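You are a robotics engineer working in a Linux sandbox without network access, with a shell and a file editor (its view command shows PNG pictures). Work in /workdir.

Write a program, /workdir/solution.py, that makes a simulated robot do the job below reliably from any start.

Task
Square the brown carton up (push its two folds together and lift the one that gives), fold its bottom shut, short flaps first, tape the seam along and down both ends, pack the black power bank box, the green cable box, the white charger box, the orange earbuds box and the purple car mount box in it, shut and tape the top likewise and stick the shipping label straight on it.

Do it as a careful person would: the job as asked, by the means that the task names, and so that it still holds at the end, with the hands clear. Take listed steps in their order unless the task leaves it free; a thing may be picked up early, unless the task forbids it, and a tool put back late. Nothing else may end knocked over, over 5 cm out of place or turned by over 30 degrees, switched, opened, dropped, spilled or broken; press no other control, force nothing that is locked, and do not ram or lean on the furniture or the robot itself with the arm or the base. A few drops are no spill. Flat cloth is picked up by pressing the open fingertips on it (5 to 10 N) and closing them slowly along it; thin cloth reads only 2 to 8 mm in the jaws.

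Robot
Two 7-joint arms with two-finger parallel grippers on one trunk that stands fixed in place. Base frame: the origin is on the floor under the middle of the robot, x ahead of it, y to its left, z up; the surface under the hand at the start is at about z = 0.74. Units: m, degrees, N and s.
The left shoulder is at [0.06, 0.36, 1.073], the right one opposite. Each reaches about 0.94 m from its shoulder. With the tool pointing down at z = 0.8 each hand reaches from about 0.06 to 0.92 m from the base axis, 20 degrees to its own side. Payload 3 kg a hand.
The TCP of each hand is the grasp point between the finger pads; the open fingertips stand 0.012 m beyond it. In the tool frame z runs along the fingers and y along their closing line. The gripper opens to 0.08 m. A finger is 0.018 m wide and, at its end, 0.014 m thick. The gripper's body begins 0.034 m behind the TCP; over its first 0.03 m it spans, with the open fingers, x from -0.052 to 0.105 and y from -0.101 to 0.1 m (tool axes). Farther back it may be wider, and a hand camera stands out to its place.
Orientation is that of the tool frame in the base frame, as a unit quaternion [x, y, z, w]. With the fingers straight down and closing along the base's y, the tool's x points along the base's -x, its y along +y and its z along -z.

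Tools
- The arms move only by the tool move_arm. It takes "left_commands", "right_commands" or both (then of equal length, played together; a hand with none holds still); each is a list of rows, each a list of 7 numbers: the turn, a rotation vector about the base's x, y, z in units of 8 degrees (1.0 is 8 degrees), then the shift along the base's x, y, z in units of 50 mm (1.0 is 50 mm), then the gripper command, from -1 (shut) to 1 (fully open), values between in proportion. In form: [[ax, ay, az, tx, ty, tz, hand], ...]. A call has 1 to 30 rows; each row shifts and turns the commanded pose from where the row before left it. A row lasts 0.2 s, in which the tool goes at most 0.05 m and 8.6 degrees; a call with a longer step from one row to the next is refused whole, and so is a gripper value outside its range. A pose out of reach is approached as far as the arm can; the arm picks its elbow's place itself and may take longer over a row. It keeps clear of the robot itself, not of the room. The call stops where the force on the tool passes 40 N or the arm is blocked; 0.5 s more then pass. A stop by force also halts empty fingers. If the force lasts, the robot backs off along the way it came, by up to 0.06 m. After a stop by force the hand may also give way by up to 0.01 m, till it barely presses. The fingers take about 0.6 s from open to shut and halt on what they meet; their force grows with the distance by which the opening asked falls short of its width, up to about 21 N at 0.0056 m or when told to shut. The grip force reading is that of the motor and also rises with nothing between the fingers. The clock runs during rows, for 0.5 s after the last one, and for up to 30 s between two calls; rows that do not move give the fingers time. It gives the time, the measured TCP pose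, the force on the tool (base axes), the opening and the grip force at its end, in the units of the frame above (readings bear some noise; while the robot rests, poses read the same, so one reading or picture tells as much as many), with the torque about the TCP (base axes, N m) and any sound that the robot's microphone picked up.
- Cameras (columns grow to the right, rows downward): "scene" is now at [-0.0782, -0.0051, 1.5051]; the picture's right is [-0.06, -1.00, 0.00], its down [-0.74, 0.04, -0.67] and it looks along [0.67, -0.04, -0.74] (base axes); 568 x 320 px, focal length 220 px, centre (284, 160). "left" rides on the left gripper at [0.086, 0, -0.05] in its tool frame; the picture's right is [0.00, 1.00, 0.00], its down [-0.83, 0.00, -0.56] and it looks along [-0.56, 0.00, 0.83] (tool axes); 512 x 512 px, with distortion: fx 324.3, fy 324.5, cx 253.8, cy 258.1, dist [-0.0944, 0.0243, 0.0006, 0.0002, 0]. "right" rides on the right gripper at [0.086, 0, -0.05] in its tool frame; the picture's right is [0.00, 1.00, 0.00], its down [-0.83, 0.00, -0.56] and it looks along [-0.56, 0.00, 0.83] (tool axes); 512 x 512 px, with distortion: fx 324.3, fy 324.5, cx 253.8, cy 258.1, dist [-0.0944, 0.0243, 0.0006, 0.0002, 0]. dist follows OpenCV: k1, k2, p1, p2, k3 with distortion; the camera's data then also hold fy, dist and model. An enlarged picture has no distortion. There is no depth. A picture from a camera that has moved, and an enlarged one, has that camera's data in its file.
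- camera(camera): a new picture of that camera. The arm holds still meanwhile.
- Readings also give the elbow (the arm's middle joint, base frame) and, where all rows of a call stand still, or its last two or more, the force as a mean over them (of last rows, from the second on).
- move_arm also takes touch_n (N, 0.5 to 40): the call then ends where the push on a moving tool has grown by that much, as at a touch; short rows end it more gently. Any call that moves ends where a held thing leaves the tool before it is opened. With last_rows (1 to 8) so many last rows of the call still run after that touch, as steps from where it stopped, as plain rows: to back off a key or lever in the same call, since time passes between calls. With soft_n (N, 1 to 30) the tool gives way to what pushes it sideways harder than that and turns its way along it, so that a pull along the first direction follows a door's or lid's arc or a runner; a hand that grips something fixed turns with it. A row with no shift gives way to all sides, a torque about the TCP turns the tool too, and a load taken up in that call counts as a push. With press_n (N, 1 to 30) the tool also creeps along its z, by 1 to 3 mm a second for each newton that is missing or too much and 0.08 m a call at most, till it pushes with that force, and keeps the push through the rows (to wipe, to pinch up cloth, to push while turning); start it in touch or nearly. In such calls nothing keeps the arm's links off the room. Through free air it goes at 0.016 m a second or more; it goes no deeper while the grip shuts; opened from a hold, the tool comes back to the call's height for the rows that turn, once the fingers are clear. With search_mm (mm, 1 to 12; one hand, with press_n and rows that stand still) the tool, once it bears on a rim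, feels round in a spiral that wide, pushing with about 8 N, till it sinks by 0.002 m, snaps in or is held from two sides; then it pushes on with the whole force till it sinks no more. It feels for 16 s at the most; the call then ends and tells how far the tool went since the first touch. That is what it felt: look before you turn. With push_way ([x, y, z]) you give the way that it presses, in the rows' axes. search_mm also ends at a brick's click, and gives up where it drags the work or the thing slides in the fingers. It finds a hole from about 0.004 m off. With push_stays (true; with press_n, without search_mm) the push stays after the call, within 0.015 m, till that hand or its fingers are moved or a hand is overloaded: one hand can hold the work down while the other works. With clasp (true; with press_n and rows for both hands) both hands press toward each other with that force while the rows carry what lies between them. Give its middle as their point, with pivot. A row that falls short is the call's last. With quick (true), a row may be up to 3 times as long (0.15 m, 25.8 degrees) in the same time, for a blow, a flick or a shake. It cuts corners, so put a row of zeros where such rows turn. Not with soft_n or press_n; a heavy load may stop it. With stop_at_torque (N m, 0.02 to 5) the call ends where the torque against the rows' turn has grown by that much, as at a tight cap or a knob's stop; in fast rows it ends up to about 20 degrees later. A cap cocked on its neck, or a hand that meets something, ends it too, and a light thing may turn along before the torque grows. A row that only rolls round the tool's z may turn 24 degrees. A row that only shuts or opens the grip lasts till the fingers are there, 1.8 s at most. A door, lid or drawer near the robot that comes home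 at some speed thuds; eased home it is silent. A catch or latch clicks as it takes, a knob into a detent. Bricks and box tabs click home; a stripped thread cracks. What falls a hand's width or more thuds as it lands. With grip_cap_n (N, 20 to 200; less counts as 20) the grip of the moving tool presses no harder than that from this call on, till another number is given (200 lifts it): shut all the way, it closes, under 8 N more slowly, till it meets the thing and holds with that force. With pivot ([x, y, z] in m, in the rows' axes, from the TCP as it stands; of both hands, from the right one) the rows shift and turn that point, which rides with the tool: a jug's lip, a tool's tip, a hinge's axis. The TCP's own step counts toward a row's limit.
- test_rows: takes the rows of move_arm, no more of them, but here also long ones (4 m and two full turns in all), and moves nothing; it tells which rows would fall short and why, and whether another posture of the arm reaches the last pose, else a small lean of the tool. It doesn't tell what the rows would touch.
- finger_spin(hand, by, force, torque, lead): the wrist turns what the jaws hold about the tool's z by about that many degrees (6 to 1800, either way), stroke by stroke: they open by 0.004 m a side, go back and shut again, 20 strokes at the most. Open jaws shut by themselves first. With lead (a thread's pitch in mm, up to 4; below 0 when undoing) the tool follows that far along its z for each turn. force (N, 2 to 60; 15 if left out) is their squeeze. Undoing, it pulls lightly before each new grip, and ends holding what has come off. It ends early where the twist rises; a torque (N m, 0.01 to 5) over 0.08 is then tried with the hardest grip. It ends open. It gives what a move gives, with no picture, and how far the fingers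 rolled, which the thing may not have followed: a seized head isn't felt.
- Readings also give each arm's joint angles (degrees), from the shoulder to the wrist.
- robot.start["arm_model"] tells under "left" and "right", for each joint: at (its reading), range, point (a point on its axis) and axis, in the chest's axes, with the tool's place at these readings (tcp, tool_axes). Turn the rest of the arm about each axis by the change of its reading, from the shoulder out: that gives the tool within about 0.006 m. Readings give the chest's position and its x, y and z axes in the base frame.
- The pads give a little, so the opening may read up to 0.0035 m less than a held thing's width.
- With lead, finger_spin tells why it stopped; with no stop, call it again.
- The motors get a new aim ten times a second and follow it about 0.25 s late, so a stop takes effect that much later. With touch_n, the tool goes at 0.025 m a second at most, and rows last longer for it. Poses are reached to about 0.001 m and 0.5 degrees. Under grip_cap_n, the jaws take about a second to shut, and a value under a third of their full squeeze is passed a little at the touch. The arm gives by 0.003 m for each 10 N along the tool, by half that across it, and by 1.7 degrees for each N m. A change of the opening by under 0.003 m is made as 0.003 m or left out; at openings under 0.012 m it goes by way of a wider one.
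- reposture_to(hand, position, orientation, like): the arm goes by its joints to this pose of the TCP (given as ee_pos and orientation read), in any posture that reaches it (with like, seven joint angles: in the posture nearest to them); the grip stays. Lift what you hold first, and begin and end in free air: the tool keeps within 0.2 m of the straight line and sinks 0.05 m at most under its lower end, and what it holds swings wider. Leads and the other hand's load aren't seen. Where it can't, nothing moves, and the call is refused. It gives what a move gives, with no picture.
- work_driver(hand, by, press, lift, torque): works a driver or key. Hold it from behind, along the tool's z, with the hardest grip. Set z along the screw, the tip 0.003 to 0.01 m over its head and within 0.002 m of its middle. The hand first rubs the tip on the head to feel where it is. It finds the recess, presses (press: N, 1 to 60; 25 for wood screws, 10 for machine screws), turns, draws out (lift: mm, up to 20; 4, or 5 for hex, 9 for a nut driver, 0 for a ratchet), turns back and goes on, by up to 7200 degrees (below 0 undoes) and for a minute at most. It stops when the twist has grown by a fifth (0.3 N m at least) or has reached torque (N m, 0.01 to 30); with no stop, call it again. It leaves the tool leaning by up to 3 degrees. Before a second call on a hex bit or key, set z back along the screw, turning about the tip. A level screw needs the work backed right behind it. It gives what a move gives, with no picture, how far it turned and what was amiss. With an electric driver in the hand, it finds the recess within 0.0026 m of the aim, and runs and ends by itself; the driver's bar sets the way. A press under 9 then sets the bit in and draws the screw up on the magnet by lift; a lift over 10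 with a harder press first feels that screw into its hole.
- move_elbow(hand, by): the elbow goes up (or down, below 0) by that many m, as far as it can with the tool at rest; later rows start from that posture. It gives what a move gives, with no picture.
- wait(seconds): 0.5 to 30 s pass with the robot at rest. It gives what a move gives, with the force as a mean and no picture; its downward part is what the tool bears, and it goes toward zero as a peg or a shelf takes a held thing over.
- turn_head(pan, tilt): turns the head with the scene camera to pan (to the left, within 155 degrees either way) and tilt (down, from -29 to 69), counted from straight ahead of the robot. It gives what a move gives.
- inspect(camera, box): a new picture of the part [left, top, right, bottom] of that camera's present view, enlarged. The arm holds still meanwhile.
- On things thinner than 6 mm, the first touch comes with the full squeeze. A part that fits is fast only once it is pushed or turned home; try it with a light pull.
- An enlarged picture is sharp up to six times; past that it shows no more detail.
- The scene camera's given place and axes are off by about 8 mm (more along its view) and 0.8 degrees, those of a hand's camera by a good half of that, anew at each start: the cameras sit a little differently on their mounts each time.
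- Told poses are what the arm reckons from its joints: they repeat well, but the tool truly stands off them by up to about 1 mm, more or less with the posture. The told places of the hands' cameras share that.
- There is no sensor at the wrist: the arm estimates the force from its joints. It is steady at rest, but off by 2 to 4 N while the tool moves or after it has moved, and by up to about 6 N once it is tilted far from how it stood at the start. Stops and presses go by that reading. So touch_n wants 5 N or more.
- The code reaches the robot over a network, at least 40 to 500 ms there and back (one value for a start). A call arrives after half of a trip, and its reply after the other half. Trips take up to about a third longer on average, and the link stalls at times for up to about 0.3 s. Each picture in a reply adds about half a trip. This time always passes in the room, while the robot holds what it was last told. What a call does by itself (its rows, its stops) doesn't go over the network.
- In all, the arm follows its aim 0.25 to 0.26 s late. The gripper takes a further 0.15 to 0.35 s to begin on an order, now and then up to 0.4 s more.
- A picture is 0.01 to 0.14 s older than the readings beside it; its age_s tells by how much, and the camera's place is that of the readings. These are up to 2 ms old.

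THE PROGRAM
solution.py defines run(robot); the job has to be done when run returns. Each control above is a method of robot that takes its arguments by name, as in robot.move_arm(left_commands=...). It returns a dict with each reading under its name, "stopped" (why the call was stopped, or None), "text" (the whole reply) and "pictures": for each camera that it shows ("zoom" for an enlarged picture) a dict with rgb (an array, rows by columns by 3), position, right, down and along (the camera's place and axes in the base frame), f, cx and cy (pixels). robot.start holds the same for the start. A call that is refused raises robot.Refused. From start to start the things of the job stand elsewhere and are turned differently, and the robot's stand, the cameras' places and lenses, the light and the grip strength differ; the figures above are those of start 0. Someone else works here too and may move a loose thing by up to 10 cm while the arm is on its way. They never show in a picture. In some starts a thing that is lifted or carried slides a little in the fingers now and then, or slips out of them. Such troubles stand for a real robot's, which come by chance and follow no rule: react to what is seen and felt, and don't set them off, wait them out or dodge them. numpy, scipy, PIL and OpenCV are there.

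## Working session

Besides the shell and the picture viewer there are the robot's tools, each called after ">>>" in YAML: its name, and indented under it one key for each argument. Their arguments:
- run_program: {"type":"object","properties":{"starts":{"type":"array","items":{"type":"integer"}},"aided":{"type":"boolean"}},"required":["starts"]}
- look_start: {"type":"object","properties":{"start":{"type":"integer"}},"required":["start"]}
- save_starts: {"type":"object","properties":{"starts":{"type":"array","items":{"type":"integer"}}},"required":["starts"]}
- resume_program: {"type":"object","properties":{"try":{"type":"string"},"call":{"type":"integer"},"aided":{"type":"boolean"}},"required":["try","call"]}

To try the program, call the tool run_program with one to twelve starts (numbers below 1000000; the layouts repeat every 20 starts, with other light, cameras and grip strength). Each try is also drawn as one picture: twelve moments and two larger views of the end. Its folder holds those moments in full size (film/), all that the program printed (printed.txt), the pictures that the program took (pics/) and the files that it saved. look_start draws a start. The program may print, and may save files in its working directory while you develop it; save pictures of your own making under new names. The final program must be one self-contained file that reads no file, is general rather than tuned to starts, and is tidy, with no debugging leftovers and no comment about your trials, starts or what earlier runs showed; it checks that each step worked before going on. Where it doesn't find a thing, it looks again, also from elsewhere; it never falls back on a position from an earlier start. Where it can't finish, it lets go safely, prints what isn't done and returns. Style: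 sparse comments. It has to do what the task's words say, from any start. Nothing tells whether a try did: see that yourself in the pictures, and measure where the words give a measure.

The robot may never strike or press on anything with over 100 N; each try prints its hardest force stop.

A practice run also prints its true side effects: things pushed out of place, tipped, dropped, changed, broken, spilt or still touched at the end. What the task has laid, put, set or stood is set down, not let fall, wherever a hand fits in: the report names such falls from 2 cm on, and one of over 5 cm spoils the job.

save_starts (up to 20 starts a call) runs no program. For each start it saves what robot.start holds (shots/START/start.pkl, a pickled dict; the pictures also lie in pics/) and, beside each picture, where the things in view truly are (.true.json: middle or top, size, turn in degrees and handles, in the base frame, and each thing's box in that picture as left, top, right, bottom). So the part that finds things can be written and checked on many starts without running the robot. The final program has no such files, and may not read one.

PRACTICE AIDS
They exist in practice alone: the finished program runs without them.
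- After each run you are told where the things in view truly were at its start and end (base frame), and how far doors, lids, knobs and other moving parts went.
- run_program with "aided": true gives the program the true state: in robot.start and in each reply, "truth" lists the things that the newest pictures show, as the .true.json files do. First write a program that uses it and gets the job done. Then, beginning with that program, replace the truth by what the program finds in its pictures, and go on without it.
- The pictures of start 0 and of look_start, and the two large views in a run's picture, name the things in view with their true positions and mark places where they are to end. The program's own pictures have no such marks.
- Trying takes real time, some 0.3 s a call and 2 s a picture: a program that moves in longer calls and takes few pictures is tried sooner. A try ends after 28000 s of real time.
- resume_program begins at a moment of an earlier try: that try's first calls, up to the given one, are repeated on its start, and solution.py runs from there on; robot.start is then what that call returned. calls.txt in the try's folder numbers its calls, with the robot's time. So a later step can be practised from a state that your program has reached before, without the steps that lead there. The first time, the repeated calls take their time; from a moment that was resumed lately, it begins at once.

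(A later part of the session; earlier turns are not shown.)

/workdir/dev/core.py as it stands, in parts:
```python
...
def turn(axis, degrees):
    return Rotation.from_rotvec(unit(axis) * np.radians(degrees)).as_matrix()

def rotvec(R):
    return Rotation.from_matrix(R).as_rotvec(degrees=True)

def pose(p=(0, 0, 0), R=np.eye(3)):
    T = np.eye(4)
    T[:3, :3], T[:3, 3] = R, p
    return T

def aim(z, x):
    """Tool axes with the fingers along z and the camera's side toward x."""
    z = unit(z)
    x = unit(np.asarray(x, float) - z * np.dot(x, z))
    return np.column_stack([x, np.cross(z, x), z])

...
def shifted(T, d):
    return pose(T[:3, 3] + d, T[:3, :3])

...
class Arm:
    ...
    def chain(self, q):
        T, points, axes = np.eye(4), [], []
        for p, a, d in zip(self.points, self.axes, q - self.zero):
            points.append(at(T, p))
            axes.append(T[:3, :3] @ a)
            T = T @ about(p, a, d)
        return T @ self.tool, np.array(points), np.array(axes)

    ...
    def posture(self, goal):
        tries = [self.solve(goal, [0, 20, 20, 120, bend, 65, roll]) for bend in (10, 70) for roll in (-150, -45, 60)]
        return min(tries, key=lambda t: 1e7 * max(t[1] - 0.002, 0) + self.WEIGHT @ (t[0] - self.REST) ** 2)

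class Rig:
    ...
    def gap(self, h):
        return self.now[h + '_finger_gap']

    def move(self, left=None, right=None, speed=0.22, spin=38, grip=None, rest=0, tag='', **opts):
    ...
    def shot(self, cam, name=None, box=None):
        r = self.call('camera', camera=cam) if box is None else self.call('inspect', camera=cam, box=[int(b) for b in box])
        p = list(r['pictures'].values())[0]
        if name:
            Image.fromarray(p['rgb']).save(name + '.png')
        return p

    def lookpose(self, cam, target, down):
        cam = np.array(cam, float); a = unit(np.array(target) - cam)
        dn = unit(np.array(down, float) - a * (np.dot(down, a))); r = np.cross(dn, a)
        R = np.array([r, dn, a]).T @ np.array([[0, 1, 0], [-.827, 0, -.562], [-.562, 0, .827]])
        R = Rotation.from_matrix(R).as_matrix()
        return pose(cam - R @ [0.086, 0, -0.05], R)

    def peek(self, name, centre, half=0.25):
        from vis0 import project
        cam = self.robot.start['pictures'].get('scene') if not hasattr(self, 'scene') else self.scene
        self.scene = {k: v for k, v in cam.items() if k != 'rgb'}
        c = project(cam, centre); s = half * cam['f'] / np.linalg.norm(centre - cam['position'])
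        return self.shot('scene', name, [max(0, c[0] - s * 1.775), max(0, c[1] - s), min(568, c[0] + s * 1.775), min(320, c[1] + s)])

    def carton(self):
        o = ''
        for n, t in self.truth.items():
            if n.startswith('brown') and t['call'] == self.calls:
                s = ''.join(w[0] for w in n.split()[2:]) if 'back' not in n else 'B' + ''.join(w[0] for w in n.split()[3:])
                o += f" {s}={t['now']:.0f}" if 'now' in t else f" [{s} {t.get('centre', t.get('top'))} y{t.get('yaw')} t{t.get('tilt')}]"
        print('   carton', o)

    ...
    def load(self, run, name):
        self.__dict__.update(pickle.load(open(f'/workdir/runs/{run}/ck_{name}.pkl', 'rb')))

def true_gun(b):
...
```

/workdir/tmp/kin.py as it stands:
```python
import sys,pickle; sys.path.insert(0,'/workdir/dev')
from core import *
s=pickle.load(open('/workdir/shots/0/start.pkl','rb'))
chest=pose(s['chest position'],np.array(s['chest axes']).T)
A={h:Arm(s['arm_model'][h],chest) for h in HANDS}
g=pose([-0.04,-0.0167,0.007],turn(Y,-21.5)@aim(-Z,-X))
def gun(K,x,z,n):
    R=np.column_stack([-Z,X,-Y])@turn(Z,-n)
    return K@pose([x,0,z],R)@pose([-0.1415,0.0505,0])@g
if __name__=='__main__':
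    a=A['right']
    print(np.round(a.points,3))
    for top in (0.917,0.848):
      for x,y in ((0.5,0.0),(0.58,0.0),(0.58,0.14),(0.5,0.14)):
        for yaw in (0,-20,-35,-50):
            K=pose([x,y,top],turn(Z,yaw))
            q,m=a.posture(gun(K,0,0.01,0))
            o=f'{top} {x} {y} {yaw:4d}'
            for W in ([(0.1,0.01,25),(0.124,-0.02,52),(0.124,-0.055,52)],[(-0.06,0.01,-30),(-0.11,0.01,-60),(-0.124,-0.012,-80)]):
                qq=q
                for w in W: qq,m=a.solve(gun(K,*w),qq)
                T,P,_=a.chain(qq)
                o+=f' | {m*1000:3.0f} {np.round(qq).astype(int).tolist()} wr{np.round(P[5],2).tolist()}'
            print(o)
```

```bash
cd /workdir; cat > tmp/kin2.py <<'E'
from kin import *
from scipy.optimize import least_squares
a=A['right']
def best(goal,q0):
    lo,hi=a.range[:,0]+2,a.range[:,1]-2
    def f(q):
        T,P,_=a.chain(q)
        return np.r_[(goal[:3,3]-T[:3,3])*1000,rotvec(goal[:3,:3]@T[:3,:3].T)*3,0.004*(q-q0)]
    r=least_squares(f,np.clip(q0,lo+.1,hi-.1),bounds=(lo,hi),max_nfev=30)
    return r.x,np.linalg.norm(r.fun[:6])
if __name__=='__main__':
  for top in (0.917,0.848):
    for x,y in ((0.46,0.0),(0.52,0.0),(0.58,0.0),(0.52,-0.08),(0.58,0.08)):
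        o=f'{top} {x} {y}:'
        for yaw in (0,-20,-40,-60,-90):
            K=pose([x,y,top],turn(Z,yaw))
            q,m=a.posture(gun(K,0,0.01,0))
            res=[]
            for sgn in (1,-1):
                qq=q; last=None
                for n in range(20,90,5):
                    qq,m=best(gun(K,sgn*0.124,-0.03,sgn*n),qq)
                    if m>2: break
                    last=n; w=a.chain(qq)[1][5]
                res.append(f'{last}'+(f' w{w[0]:.2f},{w[1]:.2f}' if sgn<0 and last else ''))
            o+=f' | {yaw}: {res[0]}/{res[1]}'
        print(o,flush=True)
E
cd tmp; time python kin2.py
```

```text
0.917 0.46 0.0: | 0: 55/50 w0.15,-0.17 | -20: 70/60 w0.02,-0.03 | -40: 85/85 w0.01,0.14 | -60: 85/85 w0.11,0.17 | -90: 35/85 w0.23,0.31
0.917 0.52 0.0: | 0: 40/60 w0.18,-0.18 | -20: 60/50 w0.10,-0.04 | -40: 80/75 w0.07,0.14 | -60: 85/85 w0.17,0.17 | -90: 35/85 w0.29,0.30
0.917 0.58 0.0: | 0: 25/85 w0.21,-0.20 | -20: 50/45 w0.18,-0.04 | -40: 70/70 w0.14,0.14 | -60: 70/85 w0.23,0.14 | -90: 35/80 w0.35,0.29
0.917 0.52 -0.08: | 0: 45/55 w0.26,-0.28 | -20: 60/45 w0.12,-0.12 | -40: 80/70 w0.08,0.06 | -60: 85/80 w0.15,0.22 | -90: 45/85 w0.30,0.24
0.917 0.58 0.08: | 0: 20/65 w0.23,-0.10 | -20: 45/50 w0.16,0.04 | -40: 70/85 w0.14,0.20 | -60: 85/85 w0.23,0.24 | -90: 40/50 w0.36,0.29
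0.848 0.46 0.0: | 0: 55/45 w0.19,-0.18 | -20: 75/30 w0.11,-0.08 | -40: 85/85 w0.03,0.12 | -60: 55/85 w0.11,0.18 | -90: 25/85 w0.24,0.31
0.848 0.52 0.0: | 0: 40/85 w0.19,-0.22 | -20: 60/30 w0.17,-0.06 | -40: 85/65 w0.08,0.13 | -60: 75/85 w0.17,0.18 | -90: 20/85 w0.29,0.30
0.848 0.58 0.0: | 0: 25/85 w0.22,-0.20 | -20: 50/35 w0.23,-0.05 | -40: 75/55 w0.16,0.11 | -60: 70/85 w0.23,0.18 | -90: 20/75 w0.35,0.28
0.848 0.52 -0.08: | 0: 45/85 w0.22,-0.31 | -20: 65/30 w0.22,-0.15 | -40: 85/55 w0.10,0.03 | -60: 85/75 w0.15,0.21 | -90: None/85 w0.30,0.24
0.848 0.58 0.08: | 0: 20/85 w0.23,-0.13 | -20: 45/30 w0.25,0.02 | -40: 75/65 w0.14,0.21 | -60: 55/85 w0.23,0.25 | -90: 30/45 w0.37,0.28
real	0m30.930s
user	0m30.716s
sys	0m0.123s
```

```bash
cd /workdir; cat > solution.py <<'E'
import sys; sys.path.insert(0,'/workdir/dev')
from core import *
def run(robot):
    b=Rig(robot); b.load('041_start0','back'); b.strict=False; b.verbose=False
    K=pose([0.487,-0.01,0.917])
    g=pose([-0.04,-0.0167,0.007],turn(Y,-21.5)@aim(-Z,-X))
    def gun(x,z,n):
        R=np.column_stack([-Z,X,-Y])@turn(Z,-n)
        return K@pose([x,0,z],R)@pose([-0.1415,0.0505,0])@g
    def go(*W,speed=0.03,say=True):
        b.move(None,[gun(*w) for w in W],speed=speed,spin=30,rest=3); h=b.now.get('heard')
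        if say or h: print(W[-1],b.now.get('right_mean force'),b.now['right_moment'][1],b.gap('right'),h)
        return h
    print(b.now['right_grasp_force'])
    count=0
    for n in (5,15,22,30,37,44):
        for speed in (0.03,0.12):
            go((0.145,-0.056,n),speed=0.1,say=False)
            h=go((0.127,-0.054,n),(0.108,-0.042,n),speed=speed)
            if h:
                count+=1
                go((0.15,-0.042,n),(0.15,0.08,n),speed=0.15)
            else: go((0.145,-0.042,n),speed=0.1,say=False)
            if count>2: break
        if count>2: break
    b.move(shifted(b.cmd['left'],[0,0,0.1]),shifted(b.cmd['right'],[-0.1,-0.25,0.1]))
    b.go(b.lookpose([0.68,0.12,1.02],[0.6,-0.01,0.88],-Z+X),over=1.1); b.shot('left','a')
E
cat > tmp/t.py <<'E'
from kin import *
class B(Rig):
    def __init__(s): pass
b=B()
for cam in ([0.68,0.12,1.02],[0.7,0.1,0.98],[0.72,0.12,0.95]):
  for d in (-Z+X,-Z,-X,X,Y,-Y):
    T=b.lookpose(cam,[0.6,-0.01,0.88],d); q,m=A['left'].posture(T); print(cam,d,np.round(T[:3,3],2),round(m,3),np.round(q))
E
cd tmp; python t.py
```

```text
[0.68, 0.12, 1.02] [ 1.  0. -1.] [0.68 0.07 0.93] 0.016 [  1.  75.  22.  36.  40. 118.  32.]
[0.68, 0.12, 1.02] [-0. -0. -1.] [0.66 0.09 0.93] 0.0 [-7. 55. 19. 77. 55. 96. 50.]
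[0.68, 0.12, 1.02] [-1. -0. -0.] [0.61 0.08 0.97] 0.014 [   5.   13.   20.  125.   69.   30. -206.]
[0.68, 0.12, 1.02] [1. 0. 0.] [0.69 0.05 0.95] 0.044 [  3.  66.  23.  45.  25. 115.   3.]
[0.68, 0.12, 1.02] [0. 1. 0.] [0.63 0.1  0.94] 0.0 [ -6.  33.  16. 108.  74.  73.  73.]
[0.68, 0.12, 1.02] [-0. -1. -0.] [0.66 0.03 0.98] 0.0 [ 14.  51.  17.  54.   5. 100. -60.]
[0.7, 0.1, 0.98] [ 1.  0. -1.] [0.68 0.04 0.9 ] 0.052 [ -1.  76.  27.  45.  36. 117.  31.]
[0.7, 0.1, 0.98] [-0. -0. -1.] [0.67 0.06 0.89] 0.0 [ -2.  78.  23.  46.  51. 112.  58.]
[0.7, 0.1, 0.98] [-1. -0. -0.] [0.61 0.06 0.95] 0.008 [   2.   21.   20.  117.   62.   43. -206.]
[0.7, 0.1, 0.98] [1. 0. 0.] [0.69 0.03 0.91] 0.086 [  4.  73.  26.  43.  22. 121.  -0.]
[0.7, 0.1, 0.98] [0. 1. 0.] [0.63 0.08 0.91] 0.0 [ -6.  40.  17. 103.  71.  75.  87.]
[0.7, 0.1, 0.98] [-0. -1. -0.] [0.67 0.01 0.95] 0.036 [ 15.  62.  18.  43.   8. 112. -57.]
[0.72, 0.12, 0.95] [ 1.  0. -1.] [0.69 0.05 0.88] 0.078 [ -3.  84.  29.  37.  41. 125.  32.]
[0.72, 0.12, 0.95] [-0. -0. -1.] [0.67 0.07 0.88] 0.011 [  1.  96.  29.  17.  58. 123.  70.]
[0.72, 0.12, 0.95] [-1. -0. -0.] [0.63 0.08 0.93] 0.045 [  -4.   29.   19.  112.   68.   58. -206.]
[0.72, 0.12, 0.95] [1. 0. 0.] [0.7  0.03 0.9 ] 0.114 [  2.  77.  27.  40.  22. 127. -11.]
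[0.72, 0.12, 0.95] [0. 1. 0.] [0.64 0.09 0.9 ] 0.0 [ -8.  43.  17. 102.  74.  79.  98.]
[0.72, 0.12, 0.95] [-0. -1. -0.] [0.69 0.03 0.93] 0.072 [ 14.  84.  23.   9.  14. 132. -48.]
```

```bash
cd /workdir; python - <<'E'
s=open('solution.py').read()
s=s.replace("b.lookpose([0.68,0.12,1.02],[0.6,-0.01,0.88],-Z+X),over=1.1)","b.lookpose([0.69,0.17,1.06],[0.56,-0.01,0.88],-Z),over=1.05)")
open('solution.py','w').write(s)
E
cd tmp; cat > t.py <<'E'
from kin import *
class B(Rig):
    def __init__(s): pass
T=B().lookpose([0.69,0.17,1.06],[0.56,-0.01,0.88],-Z); q,m=A['left'].posture(T); print(np.round(T[:3,3],2),round(m,3),np.round(q))
E
python t.py
```

```text
[0.67 0.14 0.97] 0.0 [-10.  56.  19.  71.  53. 107.  53.]
```

>>> resume_program:
  try: "041_start0"
  call: 109

```text
start 0: the program ran to its end; ended at 277 s after 39 calls; force stops 0; side effects: tape gun is still touched; picture: runs/045_start0/film.png
truly, at the start (base frame, m): brown carton middle [0.542, 0.046, 0.742], turned -91.0 degrees; black power bank box middle [0.491, 0.25, 0.762], turned -92.0 degrees; brown carton inside top [0.497, 0.046, 0.818], turned -91.0 degrees; green cable box middle [0.576, 0.361, 0.76], turned -92.0 degrees; white charger box middle [0.609, 0.251, 0.765], turned -90.0 degrees; orange earbuds box middle [0.691, 0.361, 0.763], turned -90.0 degrees; purple car mount box middle [0.706, 0.251, 0.765], turned -88.0 degrees; shipping label middle [0.578, -0.502, 0.815], turned -92.0 degrees; picking mat middle [0.591, 0.306, 0.744], turned -90.0 degrees; brown carton back wall middle [0.538, -0.104, 0.751], turned to 178.0 degrees (shut 90.0, open 0.0); brown carton back bottom flap middle [0.45, -0.103, 0.751], turned to 0.0 degrees (shut 90.0, open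 0.0); brown carton back top flap middle [0.627, -0.106, 0.751], turned to 0.0 degrees (shut 90.0, open 0.0); brown carton left bottom flap middle [0.457, 0.082, 0.748], turned to 0.0 degrees (shut 90.0, open 0.0); brown carton front bottom flap middle [0.453, 0.047, 0.742], turned to 0.0 degrees (shut 90.0, open 0.0); brown carton left wall middle [0.542, 0.081, 0.748], turned to 2.0 degrees (shut 90.0, open 0.0); brown carton front top flap middle [0.63, 0.044, 0.742], turned to 0.0 degrees (shut 90.0, open 0.0)
truly, at the end (base frame, m): brown carton middle [0.476, 0.062, 0.866], turned 175.0 degrees; black power bank box middle [0.491, 0.25, 0.762], turned -92.0 degrees; brown carton inside top [0.47, -0.014, 0.911], turned 175.0 degrees; green cable box middle [0.576, 0.361, 0.76], turned -92.0 degrees; white charger box middle [0.609, 0.251, 0.765], turned -90.0 degrees; orange earbuds box middle [0.691, 0.361, 0.763], turned -90.0 degrees; purple car mount box middle [0.706, 0.251, 0.765], turned -88.0 degrees; shipping label middle [0.578, -0.502, 0.815], turned -92.0 degrees; red tape gun middle [0.651, -0.266, 1.022], turned -172.0 degrees; brown carton left bottom flap middle [0.542, -0.02, 0.911], turned to 92.8 degrees (shut 90.0, open 0.0); brown carton left wall middle [0.58, -0.024, 0.866], turned to 88.8 degrees (shut 90.0, open 0.0); brown carton front bottom flap middle [0.473, 0.024, 0.917], turned to 90.1 degrees (shut 90.0, open 0.0); brown carton left top flap middle [0.58, -0.024, 0.782], turned to 0.0 degrees (shut 90.0, open 0.0); brown carton front top flap middle [0.476, 0.062, 0.778], turned to 0.1 degrees (shut 90.0, open 0.0); brown carton back bottom flap middle [0.464, -0.052, 0.917], turned to 89.5 degrees (shut 90.0, open 0.0);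 picking mat middle [0.591, 0.306, 0.744], turned -90.0 degrees
truly, parts that move: brown carton back wall turns from 90 (shut) to 0 (open) degrees: 178 at the start, 91.1 to 178 on the way, 91.2 at the end; brown carton back bottom flap turns from 90 (shut) to 0 (open) degrees: 0 at the start, 0 to 90 on the way, 89.5 at the end; brown carton back top flap turns from 90 (shut) to 0 (open) degrees: 0 at the start, 0 to 0 on the way, 0 at the end; brown carton left bottom flap turns from 90 (shut) to 0 (open) degrees: 0 at the start, 0 to 92.8 on the way, 92.8 at the end; brown carton front bottom flap turns from 90 (shut) to 0 (open) degrees: 0 at the start, 0 to 90.2 on the way, 90.1 at the end; brown carton left wall turns from 90 (shut) to 0 (open) degrees: 2 at the start, 2 to 88.8 on the way, 88.8 at the end; brown carton front top flap turns from 90 (shut) to 0 (open) degrees: 0 at the start, -0.2 to 0.1 on the way, 0.1 at the end; brown carton right bottom flap turns from 90 (shut) to 0 (open) degrees: 89.9 at the start, 89.8 to 89.9 on the way, 89.8 at the end
21.0
(0.108, -0.042, 5) [3.9, 0.79, -4.15] -0.57 0.0225 None
(0.108, -0.042, 5) [3.77, 0.7, -4.68] -0.39 0.0227 None
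(0.108, -0.042, 15) [3.89, 0.29, -5.35] -0.52 0.0227 None
(0.108, -0.042, 15) [3.45, 0.61, -4.08] -0.48 0.023 None
(0.108, -0.042, 22) [4.02, 0.94, -4.29] -0.39 0.023 None
(0.108, -0.042, 22) [3.32, 0.31, -4.22] -0.4 0.0232 None
(0.108, -0.042, 30) [4.8, -0.45, -3.22] -0.35 0.0238 None
(0.108, -0.042, 30) [4.66, 0.86, -4.61] -0.31 0.0238 None
(0.108, -0.042, 37) [3.69, 1.57, -3.71] -0.5 0.0243 None
(0.108, -0.042, 37) [4.49, 0.21, -4.8] -0.44 0.0245 None
(0.108, -0.042, 44) [4.64, 0.99, -4.77] -0.52 0.0255 None
(0.108, -0.042, 44) [3.65, 0.15, -4.28] -0.54 0.0257 None
```

View /workdir/runs/045_start0/a.png

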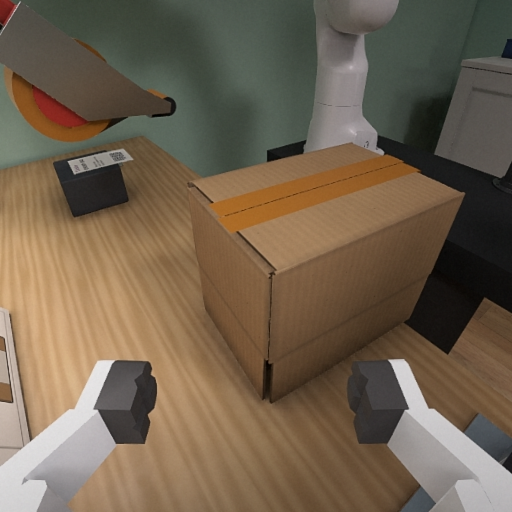

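```bash
cd /workdir; cat > solution.py <<'E'
import sys; sys.path.insert(0,'/workdir/dev')
from core import *
def run(robot):
    b=Rig(robot); b.load('040_start0','out'); b.strict=False; b.verbose=False
    K=pose([0.652,-0.009,0.917])
    g=pose([-0.04,-0.0167,0.007],turn(Y,-21.5)@aim(-Z,-X))
    def gun(x,z,n):
        R=np.column_stack([-Z,X,-Y])@turn(Z,-n)
        return K@pose([x,0,z],R)@pose([-0.1415,0.0505,0])@g
    def go(*W,speed=0.03,say=True):
        b.move(None,[gun(*w) for w in W],speed=speed,spin=30,rest=3); h=b.now.get('heard')
        if say or h: print(np.round(W[-1],4).tolist(),b.now.get('right_mean force'),b.now['right_moment'][1],b.gap('right'),h)
        return h
    go((-0.12,0.05,-45),(-0.15,0.15,-45),speed=0.15)
    n=-95
    go((-0.15,0.0,n),(-0.135,-0.02,n),speed=0.15)
    for x in np.arange(-0.127,-0.118,0.0005):
        h=go((x,-0.02,n),speed=0.01,say=False); f=b.now.get('right_mean force')
        h=h or go((x,-0.032,n),speed=0.02); print('     first',f)
        if h: break
        go((-0.132,-0.032,n),(-0.132,-0.02,n),say=False)
    for k in range(1,4):
        go((x-0.0005*k,-0.032-0.01*k,n))
    go((-0.15,-0.06,n),(-0.15,0.1,-45),speed=0.15)
    b.move(None,shifted(b.cmd['right'],[0.0,-0.25,0])); b.peek('h',np.array([0.6,0,0.89]),0.11)
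E
```

```text
(no output)
```

>>> resume_program:
  try: "040_start0"
  call: 94

```text
start 0: the program ran to its end; ended at 260 s after 46 calls; force stops 0; side effects: order carton front bottom is still touched; tape gun is still touched; picture: runs/046_start0/film.png
truly, at the start (base frame, m): brown carton middle [0.542, 0.046, 0.742], turned -91.0 degrees; black power bank box middle [0.491, 0.25, 0.762], turned -92.0 degrees; brown carton inside top [0.497, 0.046, 0.818], turned -91.0 degrees; green cable box middle [0.576, 0.361, 0.76], turned -92.0 degrees; white charger box middle [0.609, 0.251, 0.765], turned -90.0 degrees; orange earbuds box middle [0.691, 0.361, 0.763], turned -90.0 degrees; purple car mount box middle [0.706, 0.251, 0.765], turned -88.0 degrees; shipping label middle [0.578, -0.502, 0.815], turned -92.0 degrees; picking mat middle [0.591, 0.306, 0.744], turned -90.0 degrees; brown carton back wall middle [0.538, -0.104, 0.751], turned to 178.0 degrees (shut 90.0, open 0.0); brown carton back bottom flap middle [0.45, -0.103, 0.751], turned to 0.0 degrees (shut 90.0, open 0.0); brown carton back top flap middle [0.627, -0.106, 0.751], turned to 0.0 degrees (shut 90.0, open 0.0); brown carton left bottom flap middle [0.457, 0.082, 0.748], turned to 0.0 degrees (shut 90.0, open 0.0); brown carton front bottom flap middle [0.453, 0.047, 0.742], turned to 0.0 degrees (shut 90.0, open 0.0); brown carton left wall middle [0.542, 0.081, 0.748], turned to 2.0 degrees (shut 90.0, open 0.0); brown carton front top flap middle [0.63, 0.044, 0.742], turned to 0.0 degrees (shut 90.0, open 0.0)
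truly, at the end (base frame, m): brown carton middle [0.654, 0.067, 0.866], turned -179.0 degrees; black power bank box middle [0.491, 0.25, 0.762], turned -92.0 degrees; brown carton inside top [0.656, -0.009, 0.911], turned -179.0 degrees; green cable box middle [0.576, 0.361, 0.76], turned -92.0 degrees; white charger box middle [0.609, 0.251, 0.765], turned -90.0 degrees; orange earbuds box middle [0.691, 0.361, 0.763], turned -90.0 degrees; purple car mount box middle [0.706, 0.251, 0.765], turned -88.0 degrees; shipping label middle [0.578, -0.502, 0.815], turned -92.0 degrees; brown carton front bottom flap middle [0.655, 0.029, 0.917], turned to 89.8 degrees (shut 90.0, open 0.0); red tape gun middle [0.44, -0.263, 1.149], turned -9.0 degrees; brown carton right bottom flap middle [0.581, -0.011, 0.913], turned to 89.7 degrees (shut 90.0, open 0.0); brown carton back bottom flap middle [0.654, -0.048, 0.917], turned to 89.5 degrees (shut 90.0, open 0.0); brown carton right wall middle [0.543, -0.012, 0.866], turned to 89.1 degrees (shut 90.0, open 0.0); brown carton front top flap middle [0.654, 0.067, 0.778], turned to -0.1 degrees (shut 90.0, open 0.0); brown carton back wall middle [0.655, -0.086, 0.866], turned to 90.9 degrees (shut 90.0, open 0.0); brown carton right top flap middle [0.543, -0.012, 0.781], turned to 0.0 degrees (shut 90.0, open 0.0)
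truly, parts that move: brown carton back wall turns from 90 (shut) to 0 (open) degrees: 178 at the start, 90.9 to 178 on the way, 90.9 at the end; brown carton back bottom flap turns from 90 (shut) to 0 (open) degrees: 0 at the start, 0 to 90.3 on the way, 89.5 at the end; brown carton back top flap turns from 90 (shut) to 0 (open) degrees: 0 at the start, 0 to 0 on the way, 0 at the end; brown carton left bottom flap turns from 90 (shut) to 0 (open) degrees: 0 at the start, 0 to 0 on the way, 0 at the end; brown carton front bottom flap turns from 90 (shut) to 0 (open) degrees: 0 at the start, 0 to 90.3 on the way, 89.8 at the end; brown carton left wall turns from 90 (shut) to 0 (open) degrees: 2 at the start, 2 to 2 on the way, 2 at the end; brown carton front top flap turns from 90 (shut) to 0 (open) degrees: 0 at the start, -0.8 to 0.2 on the way, -0.1 at the end; brown carton right bottom flap turns from 90 (shut) to 0 (open) degrees: 90 at the start, 89.7 to 90 on the way, 89.7 at the end
[-0.15, 0.15, -45.0] [0.12, 0.37, -3.81] 0.34 0.0248 snap
[-0.135, -0.02, -95.0] [-0.11, 1.4, -3.2] 0.34 0.0235 None
[-0.127, -0.032, -95.0] [-3.15, 0.57, -2.18] 0.44 0.0235 None
     first [-4.28, 1.18, -2.69]
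[-0.1265, -0.032, -95.0] [-5.26, 1.02, -3.04] 0.32 0.0235 None
     first [-4.56, 1.02, -3.79]
[-0.126, -0.032, -95.0] [-4.15, 1.21, -3.08] 0.43 0.0235 None
     first [-4.03, 0.81, -3.56]
[-0.1255, -0.032, -95.0] [-4.73, 1.09, -2.36] 0.25 0.0235 None
     first [-5.74, 1.16, -3.38]
[-0.125, -0.032, -95.0] [-6.22, 1.65, -2.31] 0.31 0.0235 None
     first [-6.65, 0.93, -2.96]
[-0.1245, -0.032, -95.0] [-5.82, 1.09, -2.14] 0.29 0.0235 None
     first [-5.56, 1.28, -2.38]
[-0.124, -0.032, -95.0] [-6.45, 0.79, -2.71] 0.36 0.0235 None
     first [-7.17, 0.8, -2.79]
[-0.1235, -0.032, -95.0] [-6.26, 0.54, -2.92] 0.35 0.0235 None
     first [-6.04, 0.78, -3.29]
[-0.123, -0.032, -95.0] [-7.4, 0.63, -2.78] 0.37 0.0235 None
     first [-7.57, 1.2, -3.41]
[-0.1225, -0.032, -95.0] [-6.23, 1.67, -3.78] 0.42 0.0235 None
     first [-7.16, 0.63, -4.32]
[-0.122, -0.032, -95.0] [-6.49, 0.37, -2.68] 0.4 0.0235 None
     first [-8.55, 0.6, -3.48]
[-0.1215, -0.032, -95.0] [-6.92, 0.26, -2.88] 0.37 0.0232 None
     first [-6.91, -0.36, -2.82]
[-0.121, -0.032, -95.0] [-7.03, 1.39, -2.64] 0.52 0.0232 rip
     first [-8.95, 1.43, -2.37]
[-0.1215, -0.042, -95.0] [-5.15, 2.32, -2.45] 0.4 0.0232 None
[-0.122, -0.052, -95.0] [-4.84, 2.26, -2.89] 0.46 0.0232 None
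[-0.1225, -0.062, -95.0] [-5.31, 1.21, -2.6] 0.44 0.0232 None
[-0.15, 0.1, -45.0] [-0.71, 0.02, -4.27] 0.31 0.0225 snap
```

View /workdir/runs/046_start0/h.png

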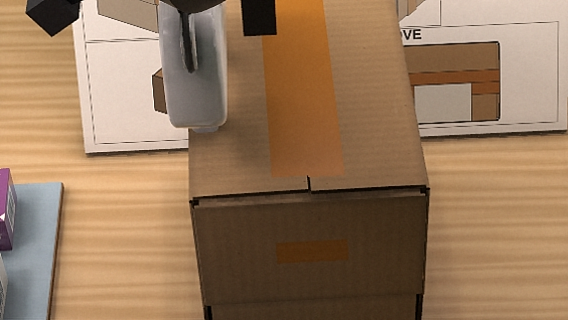

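```bash
cd /workdir
cat > solution.py <<'E'
import sys; sys.path.insert(0,'/workdir/dev')
from core import *
def run(robot):
    b=Rig(robot); b.load('041_start0','back'); b.strict=False; b.verbose=False
    K=pose([0.487,-0.01,0.917])
    g=pose([-0.04,-0.0167,0.007],turn(Y,-21.5)@aim(-Z,-X))
    def gun(x,z,n,yaw=0):
        R=turn(Z,yaw)@np.column_stack([-Z,X,-Y])@turn(Z,-n)
        return K@pose([x,0,z],R)@pose([-0.1415,0.0505,0])@g
    def go(*W,speed=0.03,say=True,spin=30):
        b.move(None,[gun(*w) for w in W],speed=speed,spin=spin,rest=2); h=b.now.get('heard')
        if say or h: print(W[-1],b.now.get('right_mean force'),b.now['right_moment'][1:],b.gap('right'),h)
        return h
    b.shot('right'); true_gun(b)
    for n in (10,30,44):
        go((0.14,-0.052,n,-6),speed=0.1,say=False)
        go((0.118,-0.052,n,-6))
        for k in range(1,7):
            h=go((0.118,-0.052+0.004*k,n,-6+2*k),spin=4)
            if h: break
        b.shot('right'); true_gun(b)
        if h: break
        go((0.14,-0.028,n,6),speed=0.1,say=False)
    go((0.12,-0.005,n,-6+2*k)); go((0.15,0.0,n),(0.15,0.15,10),speed=0.1)
    b.move(shifted(b.cmd['left'],[0,0,0.1]),shifted(b.cmd['right'],[-0.1,-0.25,0]))
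    b.go(b.lookpose([0.69,0.17,1.06],[0.56,-0.01,0.88],-Z),over=1.05); b.shot('left','a')
E
```

```text
(no output)
```

>>> resume_program:
  try: "041_start0"
  call: 109
  aided: true

```text
start 0: the program ran to its end; ended at 258 s after 33 calls; force stops 0; side effects: tape gun is still touched; picture: runs/047_start0/film.png
truly, at the start (base frame, m): brown carton middle [0.542, 0.046, 0.742], turned -91.0 degrees; black power bank box middle [0.491, 0.25, 0.762], turned -92.0 degrees; brown carton inside top [0.497, 0.046, 0.818], turned -91.0 degrees; green cable box middle [0.576, 0.361, 0.76], turned -92.0 degrees; white charger box middle [0.609, 0.251, 0.765], turned -90.0 degrees; orange earbuds box middle [0.691, 0.361, 0.763], turned -90.0 degrees; purple car mount box middle [0.706, 0.251, 0.765], turned -88.0 degrees; shipping label middle [0.578, -0.502, 0.815], turned -92.0 degrees; picking mat middle [0.591, 0.306, 0.744], turned -90.0 degrees; brown carton back wall middle [0.538, -0.104, 0.751], turned to 178.0 degrees (shut 90.0, open 0.0); brown carton back bottom flap middle [0.45, -0.103, 0.751], turned to 0.0 degrees (shut 90.0, open 0.0); brown carton back top flap middle [0.627, -0.106, 0.751], turned to 0.0 degrees (shut 90.0, open 0.0); brown carton left bottom flap middle [0.457, 0.082, 0.748], turned to 0.0 degrees (shut 90.0, open 0.0); brown carton front bottom flap middle [0.453, 0.047, 0.742], turned to 0.0 degrees (shut 90.0, open 0.0); brown carton left wall middle [0.542, 0.081, 0.748], turned to 2.0 degrees (shut 90.0, open 0.0); brown carton front top flap middle [0.63, 0.044, 0.742], turned to 0.0 degrees (shut 90.0, open 0.0)
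truly, at the end (base frame, m): brown carton middle [0.484, 0.067, 0.866], turned -180.0 degrees; black power bank box middle [0.491, 0.25, 0.762], turned -92.0 degrees; brown carton inside top [0.485, -0.009, 0.911], turned -180.0 degrees; green cable box middle [0.576, 0.361, 0.76], turned -92.0 degrees; white charger box middle [0.609, 0.251, 0.765], turned -90.0 degrees; orange earbuds box middle [0.691, 0.361, 0.763], turned -90.0 degrees; purple car mount box middle [0.706, 0.251, 0.765], turned -88.0 degrees; shipping label middle [0.578, -0.502, 0.815], turned -92.0 degrees; red tape gun middle [0.612, -0.263, 1.192], turned -161.0 degrees; brown carton left bottom flap middle [0.557, -0.008, 0.911], turned to 92.8 degrees (shut 90.0, open 0.0); brown carton left wall middle [0.595, -0.009, 0.866], turned to 88.8 degrees (shut 90.0, open 0.0); brown carton front bottom flap middle [0.485, 0.029, 0.917], turned to 90.2 degrees (shut 90.0, open 0.0); brown carton left top flap middle [0.595, -0.009, 0.782], turned to 0.0 degrees (shut 90.0, open 0.0); brown carton back bottom flap middle [0.482, -0.048, 0.917], turned to 89.6 degrees (shut 90.0, open 0.0); brown carton front top flap middle [0.484, 0.067, 0.778], turned to 0.3 degrees (shut 90.0, open 0.0); picking mat middle [0.591, 0.306, 0.744], turned -90.0 degrees
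truly, parts that move: brown carton back wall turns from 90 (shut) to 0 (open) degrees: 178 at the start, 91.1 to 178 on the way, 91.1 at the end; brown carton back bottom flap turns from 90 (shut) to 0 (open) degrees: 0 at the start, 0 to 90 on the way, 89.6 at the end; brown carton back top flap turns from 90 (shut) to 0 (open) degrees: 0 at the start, 0 to 0 on the way, 0 at the end; brown carton left bottom flap turns from 90 (shut) to 0 (open) degrees: 0 at the start, 0 to 92.9 on the way, 92.8 at the end; brown carton front bottom flap turns from 90 (shut) to 0 (open) degrees: 0 at the start, 0 to 90.2 on the way, 90.2 at the end; brown carton left wall turns from 90 (shut) to 0 (open) degrees: 2 at the start, 2 to 88.9 on the way, 88.8 at the end; brown carton front top flap turns from 90 (shut) to 0 (open) degrees: 0 at the start, -0.2 to 0.3 on the way, 0.3 at the end; brown carton right bottom flap turns from 90 (shut) to 0 (open) degrees: 89.9 at the start, 89.9 to 89.9 on the way, 89.9 at the end
   grasp in gun [-0.0428 -0.0164  0.0075] droop 18.1 twist 0.3 roller [ 0.639 -0.02   0.863] 87 True
(0.118, -0.052, 10, -6) [3.17, 1.29, -3.68] [-0.43, 0.36] 0.022 None
(0.118, -0.048, 10, -4) [1.61, 0.83, -4.25] [-0.36, 0.28] 0.022 None
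(0.118, -0.044, 10, -2) [1.16, 0.28, -4.43] [-0.19, 0.48] 0.022 None
(0.118, -0.039999999999999994, 10, 0) [0.75, 0.26, -4.34] [-0.2, 0.26] 0.022 None
(0.118, -0.036, 10, 2) [0.52, 0.14, -4.5] [-0.29, 0.4] 0.022 None
(0.118, -0.032, 10, 4) [1.35, 0.19, -4.52] [-0.25, 0.38] 0.022 None
(0.118, -0.027999999999999997, 10, 6) [0.41, 0.37, -5.11] [-0.1, 0.44] 0.022 None
   grasp in gun [-0.0423 -0.0166  0.0075] droop 17.6 twist 1.3 roller [ 0.613 -0.022  0.884] 86 True
(0.118, -0.052, 30, -6) [4.23, 0.6, -3.83] [-0.31, 0.56] 0.022 None
(0.118, -0.048, 30, -4) [2.99, 0.59, -4.22] [-0.37, 0.58] 0.0222 None
(0.118, -0.044, 30, -2) [0.96, -0.3, -4.22] [-0.13, 0.4] 0.0222 None
(0.118, -0.039999999999999994, 30, 0) [2.07, -0.11, -3.91] [-0.32, 0.41] 0.0222 None
(0.118, -0.036, 30, 2) [2.55, -0.47, -4.67] [-0.19, 0.51] 0.0222 None
(0.118, -0.032, 30, 4) [2.46, -0.46, -4.87] [0.0, 0.53] 0.0222 None
(0.118, -0.027999999999999997, 30, 6) [1.76, 0.01, -4.59] [0.03, 0.53] 0.0222 None
   grasp in gun [-0.0433 -0.0172  0.007 ] droop 17.8 twist 2.0 roller [ 0.613 -0.022  0.879] 87 True
(0.118, -0.052, 44, -6) [6.22, -0.07, -3.62] [-0.34, 0.64] 0.0225 None
(0.118, -0.048, 44, -4) [3.2, -0.16, -3.74] [-0.17, 0.64] 0.0225 None
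(0.118, -0.044, 44, -2) [3.85, 0.28, -4.52] [-0.19, 0.43] 0.0225 None
(0.118, -0.039999999999999994, 44, 0) [3.41, -0.46, -4.49] [-0.13, 0.43] 0.0225 None
(0.118, -0.036, 44, 2) [2.37, 0.09, -4.47] [-0.17, 0.47] 0.0225 rip
   grasp in gun [-0.0442 -0.017   0.0074] droop 18.1 twist 3.0 roller [ 0.611 -0.021  0.867] 88 True
(0.12, -0.005, 44, 2) [-0.33, 0.98, -4.31] [-0.01, 0.46] 0.0225 None
(0.15, 0.15, 10) [-0.58, 0.83, -3.85] [0.18, 0.4] 0.022 snap
```

View /workdir/runs/047_start0/a.png

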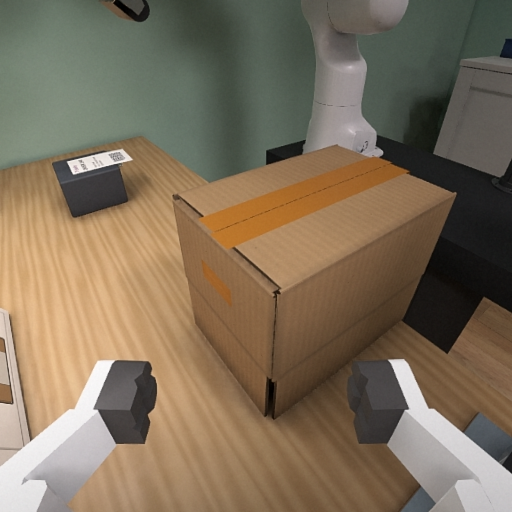

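```bash
cd /workdir
cat > solution.py <<'E'
import sys; sys.path.insert(0,'/workdir/dev')
from core import *
def run(robot):
    b=Rig(robot); b.load('034_start0','wall'); b.strict=False; b.verbose=False
    K=pose([0.543,-0.009,0.917])
    g=pose([-0.04,-0.0167,0.007],turn(Y,-21.5)@aim(-Z,-X))
    def gun(x,z,n,yaw=0):
        R=turn(Z,yaw)@np.column_stack([-Z,X,-Y])@turn(Z,-n)
        return K@pose([x,0,z],R)@pose([-0.1415,0.0505,0])@g
    def go(*W,speed=0.03,say=True,spin=30):
        b.move(None,[gun(*w) for w in W],speed=speed,spin=spin,rest=2); h=b.now.get('heard')
        if say or h: print(np.round(W[-1],4).tolist(),b.now.get('right_mean force'),b.now['right_moment'][1:],b.gap('right'),h)
        return h
    for n in (18,30):
        go((0.14,-0.052,n,-4),speed=0.1,say=False)
        go((0.117,-0.052,n,-4))
        for k in range(1,9):
            x=0.117-0.001*k
            h=go((x,-0.052+0.0005*k,n,-4+k),spin=4)
            if h: break
        b.shot('right'); true_gun(b)
        if not h: h=go((x,-0.035,n,0))
        if h: break
        go((0.14,-0.04,n,4),speed=0.1,say=False)
    x=min(x,0.113)
    go((x,-0.02,n)); go((x,0.0,15)); b.shot('right'); true_gun(b)
    go((x,0.012,10)); b.shot('right'); true_gun(b)
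    go((0.1,0.011,10),(0.085,0.009,10)); b.shot('right'); true_gun(b)
    go((0.03,0.009,10)); b.shot('right'); true_gun(b)
    go((0.03,0.15,10),speed=0.1); b.carton()
    b.move(shifted(b.cmd['left'],[0,0,0.1]),shifted(b.cmd['right'],[0,-0.25,0]))
    b.go(b.lookpose([0.71,0.17,1.06],[0.6,-0.01,0.88],-Z),over=1.05); b.shot('left','a')
E
```

```text
(no output)
```

>>> resume_program:
  try: "034_start0"
  call: 72
  aided: true

```text
start 0: the program ran to its end; ended at 182 s after 38 calls; force stops 0; side effects: tape gun is still touched; picture: runs/048_start0/film.png
truly, at the start (base frame, m): brown carton middle [0.542, 0.046, 0.742], turned -91.0 degrees; black power bank box middle [0.491, 0.25, 0.762], turned -92.0 degrees; brown carton inside top [0.497, 0.046, 0.818], turned -91.0 degrees; green cable box middle [0.576, 0.361, 0.76], turned -92.0 degrees; white charger box middle [0.609, 0.251, 0.765], turned -90.0 degrees; orange earbuds box middle [0.691, 0.361, 0.763], turned -90.0 degrees; purple car mount box middle [0.706, 0.251, 0.765], turned -88.0 degrees; shipping label middle [0.578, -0.502, 0.815], turned -92.0 degrees; picking mat middle [0.591, 0.306, 0.744], turned -90.0 degrees; brown carton back wall middle [0.538, -0.104, 0.751], turned to 178.0 degrees (shut 90.0, open 0.0); brown carton back bottom flap middle [0.45, -0.103, 0.751], turned to 0.0 degrees (shut 90.0, open 0.0); brown carton back top flap middle [0.627, -0.106, 0.751], turned to 0.0 degrees (shut 90.0, open 0.0); brown carton left bottom flap middle [0.457, 0.082, 0.748], turned to 0.0 degrees (shut 90.0, open 0.0); brown carton front bottom flap middle [0.453, 0.047, 0.742], turned to 0.0 degrees (shut 90.0, open 0.0); brown carton left wall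 middle [0.542, 0.081, 0.748], turned to 2.0 degrees (shut 90.0, open 0.0); brown carton front top flap middle [0.63, 0.044, 0.742], turned to 0.0 degrees (shut 90.0, open 0.0)
truly, at the end (base frame, m): brown carton middle [0.542, 0.068, 0.866], turned 180.0 degrees; black power bank box middle [0.491, 0.25, 0.762], turned -92.0 degrees; brown carton inside top [0.541, -0.009, 0.911], turned 180.0 degrees; green cable box middle [0.576, 0.361, 0.76], turned -92.0 degrees; white charger box middle [0.609, 0.251, 0.765], turned -90.0 degrees; orange earbuds box middle [0.691, 0.361, 0.763], turned -90.0 degrees; purple car mount box middle [0.706, 0.251, 0.765], turned -88.0 degrees; shipping label middle [0.578, -0.502, 0.815], turned -92.0 degrees; red tape gun middle [0.647, -0.266, 1.188], turned -139.0 degrees; brown carton left bottom flap middle [0.614, -0.009, 0.911], turned to 92.9 degrees (shut 90.0, open 0.0); brown carton left wall middle [0.652, -0.01, 0.866], turned to 88.8 degrees (shut 90.0, open 0.0); brown carton front bottom flap middle [0.542, 0.03, 0.917], turned to 89.9 degrees (shut 90.0, open 0.0); brown carton left top flap middle [0.652, -0.01, 0.782], turned to 0.0 degrees (shut 90.0, open 0.0); brown carton back bottom flap middle [0.538, -0.048, 0.917], turned to 89.9 degrees (shut 90.0, open 0.0); brown carton front top flap middle [0.542, 0.068, 0.778], turned to 0.5 degrees (shut 90.0, open 0.0); brown carton right bottom flap middle [0.466, -0.009, 0.913], turned to 89.7 degrees (shut 90.0, open 0.0)
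truly, parts that move: brown carton back wall turns from 90 (shut) to 0 (open) degrees: 178 at the start, 91.1 to 178 on the way, 91.2 at the end; brown carton back bottom flap turns from 90 (shut) to 0 (open) degrees: 0 at the start, 0 to 90 on the way, 89.9 at the end; brown carton back top flap turns from 90 (shut) to 0 (open) degrees: 0 at the start, 0 to 0 on the way, 0 at the end; brown carton left bottom flap turns from 90 (shut) to 0 (open) degrees: 0 at the start, 0 to 93 on the way, 92.9 at the end; brown carton front bottom flap turns from 90 (shut) to 0 (open) degrees: 0 at the start, 0 to 90 on the way, 89.9 at the end; brown carton left wall turns from 90 (shut) to 0 (open) degrees: 2 at the start, 2 to 88.8 on the way, 88.8 at the end; brown carton front top flap turns from 90 (shut) to 0 (open) degrees: 0 at the start, 0 to 0.5 on the way, 0.5 at the end; brown carton right bottom flap turns from 90 (shut) to 0 (open) degrees: 89.7 at the start, 89.7 to 89.7 on the way, 89.7 at the end
 18.0, -3.0] [3.63, 0.73, -3.49] [-0.38, 0.41] 0.0222 None
[0.115, -0.051, 18.0, -2.0] [3.72, 0.05, -3.06] [-0.31, 0.49] 0.0222 None
[0.114, -0.0505, 18.0, -1.0] [3.96, 0.0, -3.85] [-0.38, 0.59] 0.0222 None
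[0.113, -0.05, 18.0, 0.0] [3.51, 0.31, -3.66] [-0.43, 0.53] 0.0222 None
[0.112, -0.0495, 18.0, 1.0] [4.06, 0.64, -3.35] [-0.52, 0.39] 0.0225 None
[0.111, -0.049, 18.0, 2.0] [3.31, 0.49, -3.13] [-0.42, 0.28] 0.0225 None
[0.11, -0.0485, 18.0, 3.0] [2.84, 0.83, -3.8] [-0.42, 0.21] 0.0227 None
[0.109, -0.048, 18.0, 4.0] [3.07, 0.81, -3.61] [-0.42, 0.27] 0.023 None
   grasp in gun [-0.0412 -0.0167  0.0076] droop 21.2 twist 3.5 roller [ 0.667 -0.009  0.861] 90 True
[0.109, -0.035, 18.0, 0.0] [2.03, 1.0, -4.84] [-0.39, 0.11] 0.023 None
[0.117, -0.052, 30.0, -4.0] [4.48, 0.38, -3.6] [-0.45, 0.39] 0.0222 None
[0.116, -0.0515, 30.0, -3.0] [3.95, 0.08, -3.4] [-0.41, 0.35] 0.0222 None
[0.115, -0.051, 30.0, -2.0] [4.2, -0.96, -3.78] [-0.31, 0.32] 0.0222 None
[0.114, -0.0505, 30.0, -1.0] [4.08, -1.16, -3.58] [-0.63, 0.41] 0.0225 None
[0.113, -0.05, 30.0, 0.0] [4.05, -1.12, -3.89] [-0.6, 0.44] 0.0225 None
[0.112, -0.0495, 30.0, 1.0] [4.35, -0.09, -3.47] [-0.61, 0.4] 0.0227 None
[0.111, -0.049, 30.0, 2.0] [4.16, -0.24, -2.83] [-0.51, 0.42] 0.023 None
[0.11, -0.0485, 30.0, 3.0] [4.44, -0.45, -3.13] [-0.43, 0.44] 0.023 None
[0.109, -0.048, 30.0, 4.0] [4.27, -0.34, -3.29] [-0.5, 0.31] 0.0232 None
   grasp in gun [-0.0423 -0.0164  0.007 ] droop 20.2 twist 5.0 roller [ 0.669 -0.012  0.854] 90 True
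[0.109, -0.035, 30.0, 0.0] [3.36, 1.2, -4.5] [-0.35, 0.4] 0.0232 rip
[0.109, -0.02, 30.0] [3.63, 0.24, -4.38] [-0.37, 0.46] 0.0232 None
[0.109, 0.0, 15.0] [1.99, 0.45, -4.61] [-0.14, 0.44] 0.0232 rip
   grasp in gun [-0.0423 -0.0166  0.0074] droop 20.7 twist 4.7 roller [ 0.667 -0.011  0.906] 89 True
[0.109, 0.012, 10.0] [2.2, 0.72, -1.92] [0.03, 0.36] 0.0227 rip
   grasp in gun [-0.0424 -0.017   0.007 ] droop 21.1 twist 2.8 roller [ 0.662 -0.01   0.923] 90 True
[0.085, 0.009, 10.0] [5.77, 0.48, -2.02] [-0.65, 0.51] 0.0257 rip
   grasp in gun [-0.0421 -0.0162  0.008 ] droop 19.1 twist 11.4 roller [ 0.667 -0.016  0.912] 87 True
[0.03, 0.009, 10.0] [7.9, 0.29, -3.35] [-0.9, 0.5] 0.0333 None
   grasp in gun [-0.0451 -0.0153  0.0084] droop 13.4 twist 27.6 roller [ 0.67  -0.029  0.91 ] 81 True
[0.03, 0.15, 10.0] [-0.55, 0.41, -4.41] [0.2, 0.43] 0.022 snap
   carton  [ [0.542, 0.068, 0.866] y180.0 t90] [i [0.541, -0.009, 0.911] y180.0 tNone] Bw=91 Bbf=90 lbf=93 fbf=90 rw=89 rbf=90 rtf=0
```

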